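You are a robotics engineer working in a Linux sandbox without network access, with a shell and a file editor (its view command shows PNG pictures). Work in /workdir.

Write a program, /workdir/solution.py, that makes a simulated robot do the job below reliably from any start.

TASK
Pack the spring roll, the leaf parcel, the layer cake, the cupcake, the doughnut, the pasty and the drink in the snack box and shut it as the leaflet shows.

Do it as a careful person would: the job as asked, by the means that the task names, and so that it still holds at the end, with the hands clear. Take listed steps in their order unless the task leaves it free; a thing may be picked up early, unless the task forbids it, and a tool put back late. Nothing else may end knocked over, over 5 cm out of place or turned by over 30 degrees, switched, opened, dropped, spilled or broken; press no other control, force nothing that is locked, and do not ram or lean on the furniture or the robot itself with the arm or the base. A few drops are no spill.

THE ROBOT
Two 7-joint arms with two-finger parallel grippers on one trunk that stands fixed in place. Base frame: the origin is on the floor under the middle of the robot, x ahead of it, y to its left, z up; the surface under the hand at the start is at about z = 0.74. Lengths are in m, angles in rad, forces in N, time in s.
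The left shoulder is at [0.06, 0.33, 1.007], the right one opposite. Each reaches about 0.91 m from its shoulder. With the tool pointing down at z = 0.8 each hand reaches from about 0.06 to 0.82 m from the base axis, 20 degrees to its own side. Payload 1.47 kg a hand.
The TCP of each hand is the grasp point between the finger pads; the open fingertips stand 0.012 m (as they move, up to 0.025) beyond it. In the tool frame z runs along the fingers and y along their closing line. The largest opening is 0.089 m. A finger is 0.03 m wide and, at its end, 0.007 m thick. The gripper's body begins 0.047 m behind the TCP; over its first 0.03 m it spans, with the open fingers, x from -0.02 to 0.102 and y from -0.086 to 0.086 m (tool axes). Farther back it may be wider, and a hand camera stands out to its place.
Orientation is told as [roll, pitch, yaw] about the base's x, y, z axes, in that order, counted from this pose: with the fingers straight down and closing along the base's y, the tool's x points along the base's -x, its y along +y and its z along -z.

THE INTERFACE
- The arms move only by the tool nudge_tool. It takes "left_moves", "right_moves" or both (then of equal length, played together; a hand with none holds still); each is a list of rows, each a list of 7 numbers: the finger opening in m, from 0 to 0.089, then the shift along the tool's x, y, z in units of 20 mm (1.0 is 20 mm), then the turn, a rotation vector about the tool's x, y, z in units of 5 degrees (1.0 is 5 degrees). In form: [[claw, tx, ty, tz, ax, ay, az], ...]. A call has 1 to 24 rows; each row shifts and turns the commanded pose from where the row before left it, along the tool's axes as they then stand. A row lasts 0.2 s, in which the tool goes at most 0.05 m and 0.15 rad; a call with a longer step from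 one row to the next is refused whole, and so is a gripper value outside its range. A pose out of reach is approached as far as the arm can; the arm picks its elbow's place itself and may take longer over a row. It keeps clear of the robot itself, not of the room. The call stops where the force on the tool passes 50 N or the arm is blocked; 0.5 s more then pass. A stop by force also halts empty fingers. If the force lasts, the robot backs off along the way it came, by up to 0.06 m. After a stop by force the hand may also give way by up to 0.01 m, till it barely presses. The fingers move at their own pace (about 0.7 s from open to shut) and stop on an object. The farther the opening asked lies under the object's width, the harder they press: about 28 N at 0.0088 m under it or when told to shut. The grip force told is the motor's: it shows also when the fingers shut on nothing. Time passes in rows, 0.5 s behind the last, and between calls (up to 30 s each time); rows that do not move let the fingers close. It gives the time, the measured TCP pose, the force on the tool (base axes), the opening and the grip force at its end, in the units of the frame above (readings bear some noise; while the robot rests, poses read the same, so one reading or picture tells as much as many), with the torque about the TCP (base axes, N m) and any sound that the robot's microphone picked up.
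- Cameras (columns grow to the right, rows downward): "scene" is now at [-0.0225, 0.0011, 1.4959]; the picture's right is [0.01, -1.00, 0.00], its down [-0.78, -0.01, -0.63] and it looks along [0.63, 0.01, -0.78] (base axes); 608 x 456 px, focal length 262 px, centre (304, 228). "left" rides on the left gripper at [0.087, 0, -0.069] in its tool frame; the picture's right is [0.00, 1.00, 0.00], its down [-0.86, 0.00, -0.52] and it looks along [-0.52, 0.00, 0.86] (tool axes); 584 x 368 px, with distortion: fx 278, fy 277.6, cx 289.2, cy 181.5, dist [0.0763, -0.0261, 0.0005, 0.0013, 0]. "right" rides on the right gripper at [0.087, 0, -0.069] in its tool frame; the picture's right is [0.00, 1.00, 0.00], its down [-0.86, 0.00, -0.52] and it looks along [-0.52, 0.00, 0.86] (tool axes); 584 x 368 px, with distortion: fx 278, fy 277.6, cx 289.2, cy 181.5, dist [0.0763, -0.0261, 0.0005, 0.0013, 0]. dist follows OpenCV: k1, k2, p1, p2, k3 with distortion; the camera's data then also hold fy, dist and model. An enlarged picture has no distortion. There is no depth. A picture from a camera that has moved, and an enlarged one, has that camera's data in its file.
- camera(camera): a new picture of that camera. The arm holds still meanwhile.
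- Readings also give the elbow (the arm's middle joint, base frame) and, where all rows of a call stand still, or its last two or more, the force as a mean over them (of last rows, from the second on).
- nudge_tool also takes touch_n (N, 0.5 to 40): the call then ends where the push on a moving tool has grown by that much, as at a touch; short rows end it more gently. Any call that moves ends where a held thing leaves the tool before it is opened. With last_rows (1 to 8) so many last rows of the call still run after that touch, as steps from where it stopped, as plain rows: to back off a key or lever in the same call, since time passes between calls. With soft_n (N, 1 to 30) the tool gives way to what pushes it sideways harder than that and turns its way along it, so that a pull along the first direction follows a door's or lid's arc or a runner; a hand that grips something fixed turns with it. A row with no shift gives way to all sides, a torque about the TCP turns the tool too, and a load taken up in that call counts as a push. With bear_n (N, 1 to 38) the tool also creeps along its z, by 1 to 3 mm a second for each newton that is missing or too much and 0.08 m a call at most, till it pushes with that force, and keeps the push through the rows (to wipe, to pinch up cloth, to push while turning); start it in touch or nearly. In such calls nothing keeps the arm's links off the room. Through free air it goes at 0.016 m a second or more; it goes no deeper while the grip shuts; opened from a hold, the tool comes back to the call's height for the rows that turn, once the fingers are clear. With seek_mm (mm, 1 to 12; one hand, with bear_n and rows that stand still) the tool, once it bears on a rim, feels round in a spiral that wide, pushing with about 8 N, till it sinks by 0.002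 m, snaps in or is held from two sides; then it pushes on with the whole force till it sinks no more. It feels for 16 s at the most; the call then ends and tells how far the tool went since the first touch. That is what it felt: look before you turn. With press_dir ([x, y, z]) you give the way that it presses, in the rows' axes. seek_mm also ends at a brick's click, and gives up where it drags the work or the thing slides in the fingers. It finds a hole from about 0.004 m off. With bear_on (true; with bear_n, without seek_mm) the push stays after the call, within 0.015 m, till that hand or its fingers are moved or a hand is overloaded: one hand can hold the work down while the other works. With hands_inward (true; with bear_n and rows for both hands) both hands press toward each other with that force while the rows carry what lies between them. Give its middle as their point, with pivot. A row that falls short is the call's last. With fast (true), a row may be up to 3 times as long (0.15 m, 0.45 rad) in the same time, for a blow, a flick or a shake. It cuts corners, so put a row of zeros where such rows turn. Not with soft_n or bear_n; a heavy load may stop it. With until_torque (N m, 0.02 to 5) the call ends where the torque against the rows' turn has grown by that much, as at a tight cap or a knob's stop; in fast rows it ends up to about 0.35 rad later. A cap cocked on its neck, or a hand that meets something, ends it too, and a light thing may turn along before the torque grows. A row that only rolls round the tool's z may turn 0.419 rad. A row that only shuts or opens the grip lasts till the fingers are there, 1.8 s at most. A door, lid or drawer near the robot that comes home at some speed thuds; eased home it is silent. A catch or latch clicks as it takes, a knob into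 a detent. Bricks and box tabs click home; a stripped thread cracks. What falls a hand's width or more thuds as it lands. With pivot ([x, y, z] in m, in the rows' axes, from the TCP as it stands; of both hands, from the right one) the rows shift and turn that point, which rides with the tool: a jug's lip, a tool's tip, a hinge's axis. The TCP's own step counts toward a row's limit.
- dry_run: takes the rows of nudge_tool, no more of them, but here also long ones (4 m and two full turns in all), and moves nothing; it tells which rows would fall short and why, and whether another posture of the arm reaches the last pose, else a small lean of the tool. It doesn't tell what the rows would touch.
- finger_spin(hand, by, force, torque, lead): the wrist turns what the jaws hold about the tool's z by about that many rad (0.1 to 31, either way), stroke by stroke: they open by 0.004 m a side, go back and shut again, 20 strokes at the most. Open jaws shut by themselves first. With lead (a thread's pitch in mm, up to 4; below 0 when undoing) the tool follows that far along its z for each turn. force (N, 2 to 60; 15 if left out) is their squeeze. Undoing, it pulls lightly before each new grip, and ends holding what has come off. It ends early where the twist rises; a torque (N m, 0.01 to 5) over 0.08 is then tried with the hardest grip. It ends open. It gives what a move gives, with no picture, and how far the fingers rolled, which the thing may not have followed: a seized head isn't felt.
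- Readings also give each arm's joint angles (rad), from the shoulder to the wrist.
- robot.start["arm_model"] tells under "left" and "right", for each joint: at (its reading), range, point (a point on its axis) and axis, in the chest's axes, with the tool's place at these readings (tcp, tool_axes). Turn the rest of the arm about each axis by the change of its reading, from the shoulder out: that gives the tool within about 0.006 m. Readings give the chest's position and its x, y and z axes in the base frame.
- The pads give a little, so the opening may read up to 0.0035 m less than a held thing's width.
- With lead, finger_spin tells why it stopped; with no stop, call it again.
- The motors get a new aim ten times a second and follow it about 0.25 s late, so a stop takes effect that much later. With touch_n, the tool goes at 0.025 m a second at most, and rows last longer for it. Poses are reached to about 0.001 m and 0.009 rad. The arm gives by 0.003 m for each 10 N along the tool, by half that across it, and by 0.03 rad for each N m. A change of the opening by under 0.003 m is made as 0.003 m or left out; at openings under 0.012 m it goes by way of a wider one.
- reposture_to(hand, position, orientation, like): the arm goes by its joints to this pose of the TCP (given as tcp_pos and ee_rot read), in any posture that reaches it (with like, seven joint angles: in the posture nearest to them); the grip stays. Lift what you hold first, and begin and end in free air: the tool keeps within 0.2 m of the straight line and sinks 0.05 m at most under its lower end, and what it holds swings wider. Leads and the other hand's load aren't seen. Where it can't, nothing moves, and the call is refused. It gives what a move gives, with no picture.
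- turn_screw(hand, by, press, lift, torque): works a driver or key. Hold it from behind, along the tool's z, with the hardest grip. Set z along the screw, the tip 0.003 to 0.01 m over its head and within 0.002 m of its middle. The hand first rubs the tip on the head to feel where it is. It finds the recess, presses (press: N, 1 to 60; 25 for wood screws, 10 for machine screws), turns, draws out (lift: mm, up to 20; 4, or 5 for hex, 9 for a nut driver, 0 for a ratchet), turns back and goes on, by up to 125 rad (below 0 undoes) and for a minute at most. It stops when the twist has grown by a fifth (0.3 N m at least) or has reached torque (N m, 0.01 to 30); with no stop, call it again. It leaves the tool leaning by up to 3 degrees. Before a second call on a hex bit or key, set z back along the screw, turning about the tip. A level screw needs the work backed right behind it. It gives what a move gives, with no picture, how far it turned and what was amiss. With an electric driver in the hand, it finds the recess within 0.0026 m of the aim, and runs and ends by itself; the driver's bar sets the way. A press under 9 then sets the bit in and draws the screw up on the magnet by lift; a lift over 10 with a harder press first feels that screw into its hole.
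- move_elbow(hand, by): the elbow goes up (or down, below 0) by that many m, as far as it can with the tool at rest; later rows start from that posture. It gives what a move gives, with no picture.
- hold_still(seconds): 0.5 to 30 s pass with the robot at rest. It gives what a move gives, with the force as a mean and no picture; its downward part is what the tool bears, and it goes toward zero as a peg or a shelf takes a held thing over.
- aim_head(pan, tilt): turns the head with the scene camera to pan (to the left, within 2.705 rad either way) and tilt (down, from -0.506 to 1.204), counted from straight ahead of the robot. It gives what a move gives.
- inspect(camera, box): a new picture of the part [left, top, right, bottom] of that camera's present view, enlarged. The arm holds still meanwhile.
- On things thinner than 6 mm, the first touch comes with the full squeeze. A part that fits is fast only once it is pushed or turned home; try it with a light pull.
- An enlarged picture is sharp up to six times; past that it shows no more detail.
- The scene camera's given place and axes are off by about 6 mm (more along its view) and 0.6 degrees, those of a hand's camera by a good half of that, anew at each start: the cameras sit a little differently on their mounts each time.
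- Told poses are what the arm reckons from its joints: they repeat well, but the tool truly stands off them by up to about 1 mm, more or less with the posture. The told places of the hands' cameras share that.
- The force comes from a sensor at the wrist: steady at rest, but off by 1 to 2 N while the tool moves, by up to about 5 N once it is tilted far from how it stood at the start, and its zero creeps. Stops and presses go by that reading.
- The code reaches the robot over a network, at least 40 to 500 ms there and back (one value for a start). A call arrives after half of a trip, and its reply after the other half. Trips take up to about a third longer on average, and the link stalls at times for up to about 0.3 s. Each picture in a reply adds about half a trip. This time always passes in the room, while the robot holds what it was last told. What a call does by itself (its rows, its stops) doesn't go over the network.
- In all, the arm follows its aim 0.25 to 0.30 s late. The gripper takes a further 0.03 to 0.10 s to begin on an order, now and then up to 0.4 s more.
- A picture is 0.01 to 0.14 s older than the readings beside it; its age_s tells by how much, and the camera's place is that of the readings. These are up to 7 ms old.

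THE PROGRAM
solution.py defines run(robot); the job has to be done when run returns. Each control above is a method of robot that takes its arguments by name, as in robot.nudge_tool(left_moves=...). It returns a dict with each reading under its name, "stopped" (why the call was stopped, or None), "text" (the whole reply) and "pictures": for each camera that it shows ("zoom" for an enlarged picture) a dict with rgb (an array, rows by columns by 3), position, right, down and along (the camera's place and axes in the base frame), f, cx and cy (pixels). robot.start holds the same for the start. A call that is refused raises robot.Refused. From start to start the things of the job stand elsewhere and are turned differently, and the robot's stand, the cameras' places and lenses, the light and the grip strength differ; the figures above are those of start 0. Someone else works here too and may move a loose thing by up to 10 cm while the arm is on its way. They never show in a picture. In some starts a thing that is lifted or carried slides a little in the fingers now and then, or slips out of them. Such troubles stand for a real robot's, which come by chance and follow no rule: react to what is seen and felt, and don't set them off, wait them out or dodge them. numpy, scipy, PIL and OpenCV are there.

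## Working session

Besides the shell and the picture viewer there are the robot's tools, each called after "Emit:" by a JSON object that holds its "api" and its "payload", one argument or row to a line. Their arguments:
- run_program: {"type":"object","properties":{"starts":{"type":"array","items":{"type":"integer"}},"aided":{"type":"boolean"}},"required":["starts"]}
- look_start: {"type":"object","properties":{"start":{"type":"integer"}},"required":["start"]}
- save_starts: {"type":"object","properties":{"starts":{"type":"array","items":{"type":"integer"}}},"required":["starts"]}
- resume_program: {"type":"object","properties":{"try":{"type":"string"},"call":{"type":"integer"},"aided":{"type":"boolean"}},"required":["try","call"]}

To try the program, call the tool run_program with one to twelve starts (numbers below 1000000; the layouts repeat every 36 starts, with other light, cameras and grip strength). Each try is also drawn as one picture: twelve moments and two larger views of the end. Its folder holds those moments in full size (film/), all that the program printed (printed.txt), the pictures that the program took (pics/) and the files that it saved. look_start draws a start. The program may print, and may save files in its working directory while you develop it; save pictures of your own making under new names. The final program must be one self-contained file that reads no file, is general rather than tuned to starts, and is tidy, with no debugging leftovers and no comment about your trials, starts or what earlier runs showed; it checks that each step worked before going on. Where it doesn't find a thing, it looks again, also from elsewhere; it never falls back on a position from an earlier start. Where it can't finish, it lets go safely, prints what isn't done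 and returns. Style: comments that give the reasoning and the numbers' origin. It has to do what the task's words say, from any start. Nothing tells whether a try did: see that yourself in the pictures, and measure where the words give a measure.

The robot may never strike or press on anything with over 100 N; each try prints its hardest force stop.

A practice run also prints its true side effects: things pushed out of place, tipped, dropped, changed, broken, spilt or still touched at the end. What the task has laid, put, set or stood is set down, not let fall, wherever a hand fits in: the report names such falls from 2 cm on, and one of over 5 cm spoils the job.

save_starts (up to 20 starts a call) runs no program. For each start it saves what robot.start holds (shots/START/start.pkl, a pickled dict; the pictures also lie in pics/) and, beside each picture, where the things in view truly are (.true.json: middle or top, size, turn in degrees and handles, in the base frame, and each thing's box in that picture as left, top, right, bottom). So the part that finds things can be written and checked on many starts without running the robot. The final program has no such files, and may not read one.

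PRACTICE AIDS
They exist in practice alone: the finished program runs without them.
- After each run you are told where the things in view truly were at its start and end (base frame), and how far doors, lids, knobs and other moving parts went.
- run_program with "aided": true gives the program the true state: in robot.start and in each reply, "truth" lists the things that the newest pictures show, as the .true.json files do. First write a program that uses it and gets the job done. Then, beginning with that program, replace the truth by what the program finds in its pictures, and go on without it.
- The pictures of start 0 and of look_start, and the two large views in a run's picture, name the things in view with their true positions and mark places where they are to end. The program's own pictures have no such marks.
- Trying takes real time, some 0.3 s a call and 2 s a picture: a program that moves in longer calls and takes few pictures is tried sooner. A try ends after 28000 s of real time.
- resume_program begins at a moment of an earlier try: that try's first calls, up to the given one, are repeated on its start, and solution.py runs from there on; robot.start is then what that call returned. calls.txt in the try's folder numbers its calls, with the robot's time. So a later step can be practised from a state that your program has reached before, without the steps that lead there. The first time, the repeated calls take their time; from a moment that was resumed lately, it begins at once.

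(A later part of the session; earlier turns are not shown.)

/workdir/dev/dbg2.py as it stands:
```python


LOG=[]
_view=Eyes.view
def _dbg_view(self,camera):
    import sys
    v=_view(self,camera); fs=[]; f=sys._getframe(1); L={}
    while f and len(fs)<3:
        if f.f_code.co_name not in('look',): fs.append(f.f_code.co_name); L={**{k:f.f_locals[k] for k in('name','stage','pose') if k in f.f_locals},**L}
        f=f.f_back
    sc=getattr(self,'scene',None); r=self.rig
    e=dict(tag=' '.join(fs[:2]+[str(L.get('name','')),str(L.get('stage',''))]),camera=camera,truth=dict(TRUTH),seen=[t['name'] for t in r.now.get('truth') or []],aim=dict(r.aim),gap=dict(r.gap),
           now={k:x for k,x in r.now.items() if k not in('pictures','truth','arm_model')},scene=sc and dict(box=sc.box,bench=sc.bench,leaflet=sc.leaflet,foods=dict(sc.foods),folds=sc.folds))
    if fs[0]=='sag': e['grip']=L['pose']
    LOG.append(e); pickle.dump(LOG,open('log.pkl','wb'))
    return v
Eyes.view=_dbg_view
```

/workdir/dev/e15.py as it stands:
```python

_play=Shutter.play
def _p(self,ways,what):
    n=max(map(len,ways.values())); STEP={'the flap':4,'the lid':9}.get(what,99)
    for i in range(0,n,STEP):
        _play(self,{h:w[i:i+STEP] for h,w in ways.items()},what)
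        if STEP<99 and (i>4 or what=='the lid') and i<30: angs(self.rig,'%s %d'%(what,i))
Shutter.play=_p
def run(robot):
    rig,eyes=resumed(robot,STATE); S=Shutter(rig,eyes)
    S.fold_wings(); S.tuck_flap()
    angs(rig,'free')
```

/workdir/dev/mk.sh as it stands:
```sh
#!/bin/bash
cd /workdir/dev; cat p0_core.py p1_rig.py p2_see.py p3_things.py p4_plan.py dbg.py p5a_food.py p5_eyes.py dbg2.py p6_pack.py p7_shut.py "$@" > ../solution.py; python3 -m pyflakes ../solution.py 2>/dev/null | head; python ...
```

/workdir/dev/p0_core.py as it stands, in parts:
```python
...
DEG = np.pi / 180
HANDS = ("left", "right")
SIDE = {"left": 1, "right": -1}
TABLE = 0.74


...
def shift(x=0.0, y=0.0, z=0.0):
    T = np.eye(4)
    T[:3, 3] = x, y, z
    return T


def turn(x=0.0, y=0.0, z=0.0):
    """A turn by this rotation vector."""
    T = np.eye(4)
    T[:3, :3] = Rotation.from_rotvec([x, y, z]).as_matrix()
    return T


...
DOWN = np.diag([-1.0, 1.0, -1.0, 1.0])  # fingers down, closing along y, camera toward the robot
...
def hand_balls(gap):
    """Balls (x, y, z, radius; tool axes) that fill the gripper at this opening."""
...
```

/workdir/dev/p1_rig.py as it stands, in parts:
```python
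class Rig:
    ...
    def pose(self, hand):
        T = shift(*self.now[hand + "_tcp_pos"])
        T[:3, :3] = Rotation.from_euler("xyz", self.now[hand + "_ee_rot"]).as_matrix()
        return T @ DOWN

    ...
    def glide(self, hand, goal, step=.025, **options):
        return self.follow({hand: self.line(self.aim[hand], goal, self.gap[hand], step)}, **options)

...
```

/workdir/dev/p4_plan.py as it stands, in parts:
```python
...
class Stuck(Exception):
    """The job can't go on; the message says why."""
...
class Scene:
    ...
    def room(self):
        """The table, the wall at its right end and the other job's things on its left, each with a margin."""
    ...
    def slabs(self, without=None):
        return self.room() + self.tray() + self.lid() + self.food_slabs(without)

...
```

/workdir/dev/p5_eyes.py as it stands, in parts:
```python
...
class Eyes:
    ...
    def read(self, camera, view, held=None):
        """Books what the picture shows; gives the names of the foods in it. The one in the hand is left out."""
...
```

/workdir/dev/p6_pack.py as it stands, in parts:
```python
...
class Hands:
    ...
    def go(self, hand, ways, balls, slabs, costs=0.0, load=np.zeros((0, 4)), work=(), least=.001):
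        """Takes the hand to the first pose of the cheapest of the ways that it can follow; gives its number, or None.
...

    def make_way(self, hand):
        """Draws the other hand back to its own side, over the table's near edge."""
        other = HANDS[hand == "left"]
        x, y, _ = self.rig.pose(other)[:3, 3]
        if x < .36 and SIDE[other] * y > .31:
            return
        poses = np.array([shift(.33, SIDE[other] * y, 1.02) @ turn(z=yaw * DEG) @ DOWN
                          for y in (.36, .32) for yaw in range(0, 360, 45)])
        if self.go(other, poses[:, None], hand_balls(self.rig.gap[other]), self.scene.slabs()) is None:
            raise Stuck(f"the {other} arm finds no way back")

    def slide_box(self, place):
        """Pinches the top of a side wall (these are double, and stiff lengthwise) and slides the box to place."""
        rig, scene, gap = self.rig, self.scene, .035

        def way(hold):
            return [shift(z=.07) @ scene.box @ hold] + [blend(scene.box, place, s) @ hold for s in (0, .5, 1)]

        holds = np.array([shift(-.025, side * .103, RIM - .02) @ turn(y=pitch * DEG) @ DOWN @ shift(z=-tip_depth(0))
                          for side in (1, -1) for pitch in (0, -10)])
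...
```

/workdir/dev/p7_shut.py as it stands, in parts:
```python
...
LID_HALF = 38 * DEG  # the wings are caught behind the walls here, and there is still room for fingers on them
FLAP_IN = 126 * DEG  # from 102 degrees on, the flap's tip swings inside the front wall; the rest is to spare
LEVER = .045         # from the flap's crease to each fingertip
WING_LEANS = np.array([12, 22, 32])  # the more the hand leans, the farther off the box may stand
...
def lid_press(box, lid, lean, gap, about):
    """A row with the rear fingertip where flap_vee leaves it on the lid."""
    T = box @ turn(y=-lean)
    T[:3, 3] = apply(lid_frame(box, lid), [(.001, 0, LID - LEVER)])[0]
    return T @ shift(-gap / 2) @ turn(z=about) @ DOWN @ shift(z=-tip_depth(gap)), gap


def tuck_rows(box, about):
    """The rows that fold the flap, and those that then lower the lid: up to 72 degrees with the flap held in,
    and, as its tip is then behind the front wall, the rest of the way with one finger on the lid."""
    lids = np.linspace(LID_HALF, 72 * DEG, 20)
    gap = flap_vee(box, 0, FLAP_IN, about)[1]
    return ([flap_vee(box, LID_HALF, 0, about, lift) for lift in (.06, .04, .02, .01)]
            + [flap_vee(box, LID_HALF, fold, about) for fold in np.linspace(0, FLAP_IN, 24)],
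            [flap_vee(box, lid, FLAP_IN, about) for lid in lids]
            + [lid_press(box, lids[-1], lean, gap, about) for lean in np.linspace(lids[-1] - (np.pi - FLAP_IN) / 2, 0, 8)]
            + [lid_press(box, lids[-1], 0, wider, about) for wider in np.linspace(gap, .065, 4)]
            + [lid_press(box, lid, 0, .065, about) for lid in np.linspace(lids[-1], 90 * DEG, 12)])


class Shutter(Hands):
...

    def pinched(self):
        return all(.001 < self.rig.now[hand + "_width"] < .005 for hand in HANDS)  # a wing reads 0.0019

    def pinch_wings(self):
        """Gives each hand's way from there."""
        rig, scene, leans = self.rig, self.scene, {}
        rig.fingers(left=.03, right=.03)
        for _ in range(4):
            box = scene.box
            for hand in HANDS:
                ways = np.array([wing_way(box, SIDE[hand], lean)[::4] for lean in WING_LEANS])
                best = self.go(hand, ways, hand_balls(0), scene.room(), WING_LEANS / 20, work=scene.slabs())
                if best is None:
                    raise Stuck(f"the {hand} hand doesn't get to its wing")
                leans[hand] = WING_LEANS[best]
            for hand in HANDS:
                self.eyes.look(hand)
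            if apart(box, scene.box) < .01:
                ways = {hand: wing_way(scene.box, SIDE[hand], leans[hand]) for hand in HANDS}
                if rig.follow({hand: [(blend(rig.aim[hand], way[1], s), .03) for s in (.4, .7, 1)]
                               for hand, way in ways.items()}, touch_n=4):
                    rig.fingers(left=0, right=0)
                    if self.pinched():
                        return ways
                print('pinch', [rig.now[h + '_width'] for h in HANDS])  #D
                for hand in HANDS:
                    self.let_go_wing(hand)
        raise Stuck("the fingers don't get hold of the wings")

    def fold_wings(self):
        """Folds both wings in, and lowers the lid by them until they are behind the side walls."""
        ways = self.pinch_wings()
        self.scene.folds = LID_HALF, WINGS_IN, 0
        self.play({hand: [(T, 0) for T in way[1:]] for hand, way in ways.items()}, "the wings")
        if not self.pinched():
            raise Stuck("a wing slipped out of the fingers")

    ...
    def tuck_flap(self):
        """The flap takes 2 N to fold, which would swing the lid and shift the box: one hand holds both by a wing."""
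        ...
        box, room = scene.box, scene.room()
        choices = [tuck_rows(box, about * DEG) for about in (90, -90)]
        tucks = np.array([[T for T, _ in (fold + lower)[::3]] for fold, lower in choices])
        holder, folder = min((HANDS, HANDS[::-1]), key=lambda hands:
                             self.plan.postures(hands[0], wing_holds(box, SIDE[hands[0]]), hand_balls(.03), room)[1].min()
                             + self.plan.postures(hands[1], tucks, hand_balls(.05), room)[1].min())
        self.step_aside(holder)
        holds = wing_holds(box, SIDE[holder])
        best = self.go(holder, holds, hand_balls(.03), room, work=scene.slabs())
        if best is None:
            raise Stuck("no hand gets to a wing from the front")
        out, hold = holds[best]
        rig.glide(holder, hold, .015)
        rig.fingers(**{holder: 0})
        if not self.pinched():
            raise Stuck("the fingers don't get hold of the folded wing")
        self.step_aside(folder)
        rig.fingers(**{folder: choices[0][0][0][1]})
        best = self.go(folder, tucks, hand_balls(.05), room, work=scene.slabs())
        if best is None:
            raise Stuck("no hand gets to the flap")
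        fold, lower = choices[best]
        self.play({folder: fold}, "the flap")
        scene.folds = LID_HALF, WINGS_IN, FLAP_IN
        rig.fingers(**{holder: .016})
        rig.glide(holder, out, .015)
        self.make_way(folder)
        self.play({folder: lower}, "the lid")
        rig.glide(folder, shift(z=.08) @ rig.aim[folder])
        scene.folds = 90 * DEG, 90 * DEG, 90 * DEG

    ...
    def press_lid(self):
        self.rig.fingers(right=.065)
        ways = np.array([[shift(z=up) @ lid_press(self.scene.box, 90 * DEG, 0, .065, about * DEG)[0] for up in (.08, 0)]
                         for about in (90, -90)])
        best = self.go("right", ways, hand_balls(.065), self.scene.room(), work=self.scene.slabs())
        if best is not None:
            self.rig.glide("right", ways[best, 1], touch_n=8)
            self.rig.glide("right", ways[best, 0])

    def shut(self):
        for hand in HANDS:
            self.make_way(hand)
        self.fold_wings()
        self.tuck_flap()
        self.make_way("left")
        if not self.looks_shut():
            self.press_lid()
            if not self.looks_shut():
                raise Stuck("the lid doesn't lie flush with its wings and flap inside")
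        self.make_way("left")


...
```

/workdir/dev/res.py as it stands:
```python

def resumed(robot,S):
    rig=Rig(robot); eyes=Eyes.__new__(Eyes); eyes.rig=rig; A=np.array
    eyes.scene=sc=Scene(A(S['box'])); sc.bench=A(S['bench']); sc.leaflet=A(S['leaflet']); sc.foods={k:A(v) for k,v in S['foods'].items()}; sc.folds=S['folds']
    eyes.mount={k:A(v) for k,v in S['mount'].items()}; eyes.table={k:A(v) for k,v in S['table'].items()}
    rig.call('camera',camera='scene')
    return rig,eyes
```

```bash
cd /workdir/dev; python3 - <<'E'
def sub(f,a,b):
    s=open(f).read(); assert s.count(a)==1,(f,a,s.count(a)); open(f,'w').write(s.replace(a,b))
f='p6_pack.py'
s=open(f).read()
i=s.index('    def make_way'); j=s.index('    def slide_box')
s=s[:i]+'''    def withdraw(self, hand):
        """Draws the hand back to its own side, over the table's near edge."""
        x, y, _ = self.rig.pose(hand)[:3, 3]
        if x < .36 and SIDE[hand] * y > .31:
            return
        poses = np.array([shift(.33, SIDE[hand] * y, 1.02) @ turn(z=yaw * DEG) @ DOWN
                          for y in (.36, .32) for yaw in range(0, 360, 45)])
        if self.go(hand, poses[:, None], hand_balls(self.rig.gap[hand]), self.scene.slabs()) is None:
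            raise Stuck(f"the {hand} arm finds no way back")

    def make_way(self, hand):
        self.withdraw(OTHER[hand])

'''+s[j:]
s=s.replace('''                for hand in HANDS:
                    self.make_way(hand)
''','''                for hand in HANDS:
                    self.withdraw(hand)
''')
open(f,'w').write(s)
sub('p0_core.py','SIDE = {"left": 1, "right": -1}\n','SIDE = {"left": 1, "right": -1}\nOTHER = {"left": "right", "right": "left"}\n')
sub('p4_plan.py','other = HANDS[hand == "left"]','other = OTHER[hand]')
f='p7_shut.py'
sub(f,'''    def pinched(self):''','''    def get_to(self, hand, ways, what, costs=0.0):
        """Like go, for ways that touch the box. Where there's no route, it tries again from the hand's own side."""
        for _ in range(2):
            best = self.go(hand, ways, hand_balls(self.rig.gap[hand]), self.scene.room(), costs, work=self.scene.slabs())
            if best is not None:
                return best
            self.withdraw(hand)
        raise Stuck(f"the {hand} hand doesn't get to {what}")

    def pinched(self):''')
sub(f,'''                best = self.go(hand, ways, hand_balls(0), scene.room(), WING_LEANS / 20, work=scene.slabs())
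                if best is None:
                    raise Stuck(f"the {hand} hand doesn't get to its wing")
                leans[hand] = WING_LEANS[best]
''','''                leans[hand] = WING_LEANS[self.get_to(hand, ways, "its wing", WING_LEANS / 20)]
''')
sub(f,'''        best = self.go(holder, holds, hand_balls(.03), room, work=scene.slabs())
        if best is None:
            raise Stuck("no hand gets to a wing from the front")
        out, hold = holds[best]
''','''        out, hold = holds[self.get_to(holder, holds, "the folded wing")]
''')
sub(f,'''        best = self.go(folder, tucks, hand_balls(.05), room, work=scene.slabs())
        if best is None:
            raise Stuck("no hand gets to the flap")
        fold, lower = choices[best]
''','''        fold, lower = choices[self.get_to(folder, tucks, "the flap")]
''')
sub(f,'self.make_way(folder)','self.withdraw(holder)')
sub(f,'''        best = self.go("right", ways, hand_balls(.065), self.scene.room(), work=self.scene.slabs())
        if best is not None:
            self.rig.glide("right", ways[best, 1], touch_n=8)
            self.rig.glide("right", ways[best, 0])
''','''        over, down = ways[self.get_to("right", ways, "the lid")]
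        self.rig.glide("right", down, touch_n=8)
        self.rig.glide("right", over)
''')
sub(f,'''        for hand in HANDS:
            self.make_way(hand)
        self.fold_wings()
        self.tuck_flap()
        self.make_way("left")
''','''        for hand in HANDS:
            self.withdraw(hand)
        self.fold_wings()
        self.tuck_flap()
        self.withdraw("right")
''')
sub(f,'''flap inside")
        self.make_way("left")''','''flap inside")
        self.withdraw("right")''')
E
./mk.sh res.py st.py e15.py; sed -n '/class Shutter/,$p' p7_shut.py
```

```text
class Shutter(Hands):
    def play(self, ways, what):
        if not self.rig.follow(ways):
            print(self.rig.now['text'][:300])  #D
            raise Stuck(f"something stopped the hand at {what}")

    def get_to(self, hand, ways, what, costs=0.0):
        """Like go, for ways that touch the box. Where there's no route, it tries again from the hand's own side."""
        for _ in range(2):
            best = self.go(hand, ways, hand_balls(self.rig.gap[hand]), self.scene.room(), costs, work=self.scene.slabs())
            if best is not None:
                return best
            self.withdraw(hand)
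        raise Stuck(f"the {hand} hand doesn't get to {what}")

    def pinched(self):
        return all(.001 < self.rig.now[hand + "_width"] < .005 for hand in HANDS)  # a wing reads 0.0019

    def pinch_wings(self):
        """Gives each hand's way from there."""
        rig, scene, leans = self.rig, self.scene, {}
        rig.fingers(left=.03, right=.03)
        for _ in range(4):
            box = scene.box
            for hand in HANDS:
                ways = np.array([wing_way(box, SIDE[hand], lean)[::4] for lean in WING_LEANS])
                leans[hand] = WING_LEANS[self.get_to(hand, ways, "its wing", WING_LEANS / 20)]
            for hand in HANDS:
                self.eyes.look(hand)
            if apart(box, scene.box) < .01:
                ways = {hand: wing_way(scene.box, SIDE[hand], leans[hand]) for hand in HANDS}
                if rig.follow({hand: [(blend(rig.aim[hand], way[1], s), .03) for s in (.4, .7, 1)]
                               for hand, way in ways.items()}, touch_n=4):
                    rig.fingers(left=0, right=0)
                    if self.pinched():
                        return ways
                print('pinch', [rig.now[h + '_width'] for h in HANDS])  #D
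                for hand in HANDS:
                    self.let_go_wing(hand)
        raise Stuck("the fingers don't get hold of the wings")

    def fold_wings(self):
        """Folds both wings in, and lowers the lid by them until they are behind the side walls."""
        ways = self.pinch_wings()
        self.scene.folds = LID_HALF, WINGS_IN, 0
        self.play({hand: [(T, 0) for T in way[1:]] for hand, way in ways.items()}, "the wings")
        if not self.pinched():
            raise Stuck("a wing slipped out of the fingers")

    def let_go_wing(self, hand):
        self.rig.fingers(**{hand: .03})
        self.rig.glide(hand, self.rig.aim[hand] @ shift(z=-.06))

    def step_aside(self, hand):
        """Lets go of the wing and moves off to the side, where the wrist has room to turn."""
        self.let_go_wing(hand)
        self.rig.glide(hand, shift(y=SIDE[hand] * .1) @ self.rig.aim[hand])

    def tuck_flap(self):
        """The flap takes 2 N to fold, which would swing the lid and shift the box: one hand holds both by a wing."""
        rig, scene = self.rig, self.scene
        box, room = scene.box, scene.room()
        choices = [tuck_rows(box, about * DEG) for about in (90, -90)]
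        tucks = np.array([[T for T, _ in (fold + lower)[::3]] for fold, lower in choices])
        holder, folder = min((HANDS, HANDS[::-1]), key=lambda hands:
                             self.plan.postures(hands[0], wing_holds(box, SIDE[hands[0]]), hand_balls(.03), room)[1].min()
                             + self.plan.postures(hands[1], tucks, hand_balls(.05), room)[1].min())
        self.step_aside(holder)
        holds = wing_holds(box, SIDE[holder])
        out, hold = holds[self.get_to(holder, holds, "the folded wing")]
        rig.glide(holder, hold, .015)
        rig.fingers(**{holder: 0})
        if not self.pinched():
            raise Stuck("the fingers don't get hold of the folded wing")
        self.step_aside(folder)
        rig.fingers(**{folder: choices[0][0][0][1]})
        fold, lower = choices[self.get_to(folder, tucks, "the flap")]
        self.play({folder: fold}, "the flap")
        scene.folds = LID_HALF, WINGS_IN, FLAP_IN
        rig.fingers(**{holder: .016})
        rig.glide(holder, out, .015)
        self.withdraw(holder)
        self.play({folder: lower}, "the lid")
        rig.glide(folder, shift(z=.08) @ rig.aim[folder])
        scene.folds = 90 * DEG, 90 * DEG, 90 * DEG

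    def looks_shut(self):
        self.make_way("right")
        self.rig.fingers(right=.089)
        return self.face("right", apply(self.scene.box, [(-.02, 0, RIM)])[0], .25, yaws=(0,)) and self.eyes.sees_shut("right")

    def press_lid(self):
        self.rig.fingers(right=.065)
        ways = np.array([[shift(z=up) @ lid_press(self.scene.box, 90 * DEG, 0, .065, about * DEG)[0] for up in (.08, 0)]
                         for about in (90, -90)])
        over, down = ways[self.get_to("right", ways, "the lid")]
        self.rig.glide("right", down, touch_n=8)
        self.rig.glide("right", over)

    def shut(self):
        for hand in HANDS:
            self.withdraw(hand)
        self.fold_wings()
        self.tuck_flap()
        self.withdraw("right")
        if not self.looks_shut():
            self.press_lid()
            if not self.looks_shut():
                raise Stuck("the lid doesn't lie flush with its wings and flap inside")
        self.withdraw("right")


def let_go(rig):
    """Opens the fingers a little and draws them back the way they point."""
    for hand in HANDS:
        rig.fingers(**{hand: max(rig.gap[hand] + LOOSE, .03)})
        rig.glide(hand, rig.aim[hand] @ shift(z=-.08), touch_n=5)


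def run(robot):
    rig, scene = Rig(robot), Scene(np.eye(4))
    try:
        eyes = Eyes(rig)
        scene, packer = eyes.scene, Packer(rig, eyes)
        packer.survey()
        report(eyes)  #D
        packer.pack_all()
        Shutter(rig, eyes).shut()
    except (Stuck, robot.Refused) as trouble:
        let_go(rig)
        left_out = [name for name in FOODS if scene.in_box(name) is None]
        print(f"Stopped, as {trouble}. Not packed: {', '.join(left_out) or 'nothing'}. The box isn't shut.")
    else:
        print("All seven are in the box, and it is shut.")
```

Emit:
{"api": "resume_program", "payload": {
  "try": "037_start43",
  "call": 294,
  "aided": true
}}

```text
start 43: the program ran to its end; ended at 607 s after 52 calls; force stops 0; side effects: none; picture: runs/043_start43/film.png
truly, at the start (base frame, m): spring roll middle [0.408, -0.116, 0.753], turned 26.0 degrees; snack box inside top [0.559, 0.06, 0.742], turned -90.0 degrees; leaf parcel middle [0.55, -0.15, 0.752], turned 174.0 degrees; layer cake middle [0.716, 0.138, 0.752], turned 109.0 degrees; cupcake middle [0.39, 0.15, 0.759], turned 48.0 degrees; doughnut middle [0.479, 0.341, 0.751], turned 77.0 degrees; pasty middle [0.796, 0.249, 0.75], turned 93.0 degrees; drink middle [0.658, 0.335, 0.76], turned -170.0 degrees; snack box middle [0.555, 0.06, 0.741], turned -90.0 degrees; snack box right lid wing middle [0.629, -0.065, 0.886], turned to 0.0 degrees (shut 90.0, open 0.0); snack box tuck flap middle [0.629, 0.06, 0.988], turned to 0.0 degrees (shut 90.0, open 0.0); snack box right wall top middle [0.555, -0.044, 0.811], turned to 90.0 degrees (shut 90.0, open 0.0); snack box right front ear middle [0.515, -0.044, 0.774], turned to 89.6 degrees (shut 90.0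, open 0.0); snack box lid middle [0.629, 0.06, 0.883], turned to 0.0 degrees (shut 90.0, open 0.0); snack box right outer wall middle [0.555, -0.046, 0.776], turned to 89.6 degrees (shut 90.0, open 0.0); snack box right inner wall middle [0.555, -0.041, 0.776], turned to 90.0 degrees (shut 90.0, open 0.0)
truly, at the end (base frame, m): spring roll middle [0.539, 0.131, 0.755], turned -1.0 degrees; doughnut middle [0.596, 0.082, 0.753], turned 48.0 degrees; pasty middle [0.527, 0.077, 0.752], turned -1.0 degrees; snack box middle [0.555, 0.058, 0.741], turned -91.0 degrees; snack box lid middle [0.554, 0.058, 0.811], turned to 88.6 degrees (shut 90.0, open 0.0); snack box tuck flap middle [0.483, 0.059, 0.78], turned to 91.1 degrees (shut 90.0, open 0.0); snack box front wall middle [0.481, 0.059, 0.776], turned to 89.2 degrees (shut 90.0, open 0.0); snack box left wall top middle [0.556, 0.162, 0.811], turned to 90.0 degrees (shut 90.0, open 0.0); snack box right wall top middle [0.553, -0.046, 0.811], turned to 89.9 degrees (shut 90.0, open 0.0); snack box left lid wing middle [0.553, 0.156, 0.784], turned to 88.7 degrees (shut 90.0, open 0.0); snack box left inner wall middle [0.556, 0.159, 0.776], turned to 89.9 degrees (shut 90.0, open 0.0); snack box right inner wall middle [0.553, -0.043, 0.776], turned to 89.8 degrees (shut 90.0, open 0.0); snack box left outer wall middle [0.556, 0.164, 0.776], turned to 89.6 degrees (shut 90.0, open 0.0); snack box right outer wall middle [0.553, -0.048, 0.776], turned to 89.6 degrees (shut 90.0, open 0.0); snack box back wall middle [0.628, 0.057, 0.776], turned to 91.1 degrees (shut 90.0, open 0.0); short teal divider middle [0.485, 0.555, 0.768], turned -90.0 degrees
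truly, parts that move: snack box right lid wing turns from 90 (shut) to 0 (open) degrees: 0 at the start, -0.1 to 94.9 on the way, 88.9 at the end; snack box tuck flap turns from 90 (shut) to 0 (open) degrees: 0 at the start, 0 to 128.2 on the way, 91.1 at the end; snack box right wall top turns from 90 (shut) to 0 (open) degrees: 90 at the start, 89.8 to 90.1 on the way, 89.9 at the end; snack box right front ear turns from 90 (shut) to 0 (open) degrees: 89.6 at the start, 89.6 to 89.6 on the way, 89.6 at the end; snack box lid turns from 90 (shut) to 0 (open) degrees: 0 at the start, 0 to 88.6 on the way, 88.6 at the end; snack box right outer wall turns from 90 (shut) to 0 (open) degrees: 89.6 at the start, 89.6 to 89.7 on the way, 89.6 at the end; snack box right inner wall turns from 90 (shut) to 0 (open) degrees: 90 at the start, 89.8 to 90 on the way, 89.8 at the end; snack box left wall top turns from 90 (shut) to 0 (open) degrees: 90.2 at the start, 89.9 to 90.2 on the way, 90 at the end
the flap 8 [lid 37.5] flap 36.6 W 89.2 87.1 box 0.551 0.058 -91.0 0 F -0.9 -0.6 -0.8 | 1.2 -0.5 2.5
the flap 12 [lid 37.5] flap 58.9 W 89.2 87.1 box 0.551 0.059 -91.0 0 F -1.4 -0.3 -0.9 | 0.6 0.8 2.5
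the flap 16 [lid 37.5] flap 81.1 W 89.2 87.1 box 0.551 0.058 -91.0 0 F -1.0 -0.6 -0.7 | 0.7 0.1 2.4
the flap 20 [lid 36.9] flap 103.1 W 89.0 87.1 box 0.552 0.058 -91.0 0 F -0.8 -0.9 -0.6 | 0.7 -0.1 0.9
the flap 24 [lid 37.5] flap 126.7 W 89.2 87.1 box 0.551 0.059 -91.0 0 F -1.6 -0.3 -0.6 | 1.9 0.7 2.4
the lid 0 [lid 52.1] flap 127.8 W 88.3 88.3 box 0.551 0.058 -91.0 0 F -0.2 0.7 -0.1 | -0.4 0.6 1.5
the lid 9 [lid 68.1] flap 128.1 W 88.5 88.6 box 0.551 0.059 -91.0 0 F -0.2 0.6 0.0 | 0.9 0.8 0.5
the lid 18 [lid 71.1] flap 115.0 W 88.6 88.7 box 0.554 0.058 -91.0 0 F -0.1 0.6 -0.2 | 0.4 1.4 1.2
the lid 27 [lid 76.4] flap 100.7 W 88.6 88.8 box 0.555 0.058 -91.0 0 F -0.2 0.5 -0.2 | 1.0 0.0 1.9
free [lid 89.6] flap 91.1 W 88.7 88.9 box 0.555 0.058 -91.0 0 F -0.2 0.5 0.0 | 0.3 -0.2 -0.4
```

```bash
cd /workdir/dev; python3 - <<'E'
def sub(f,a,b):
    s=open(f).read(); assert s.count(a)==1,(f,a,s.count(a)); open(f,'w').write(s.replace(a,b))
f='p7_shut.py'
sub(f,'np.linspace(lids[-1], 90 * DEG, 12)','np.linspace(lids[-1], LID_SHUT, 12)')
sub(f,'lid_press(self.scene.box, 90 * DEG,','lid_press(self.scene.box, LID_SHUT,')
sub(f,'FLAP_IN = 126','LID_SHUT = 91 * DEG  # arm and card give by a degree\nFLAP_IN = 126')
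E
./mk.sh
```

```text
(no output)
```

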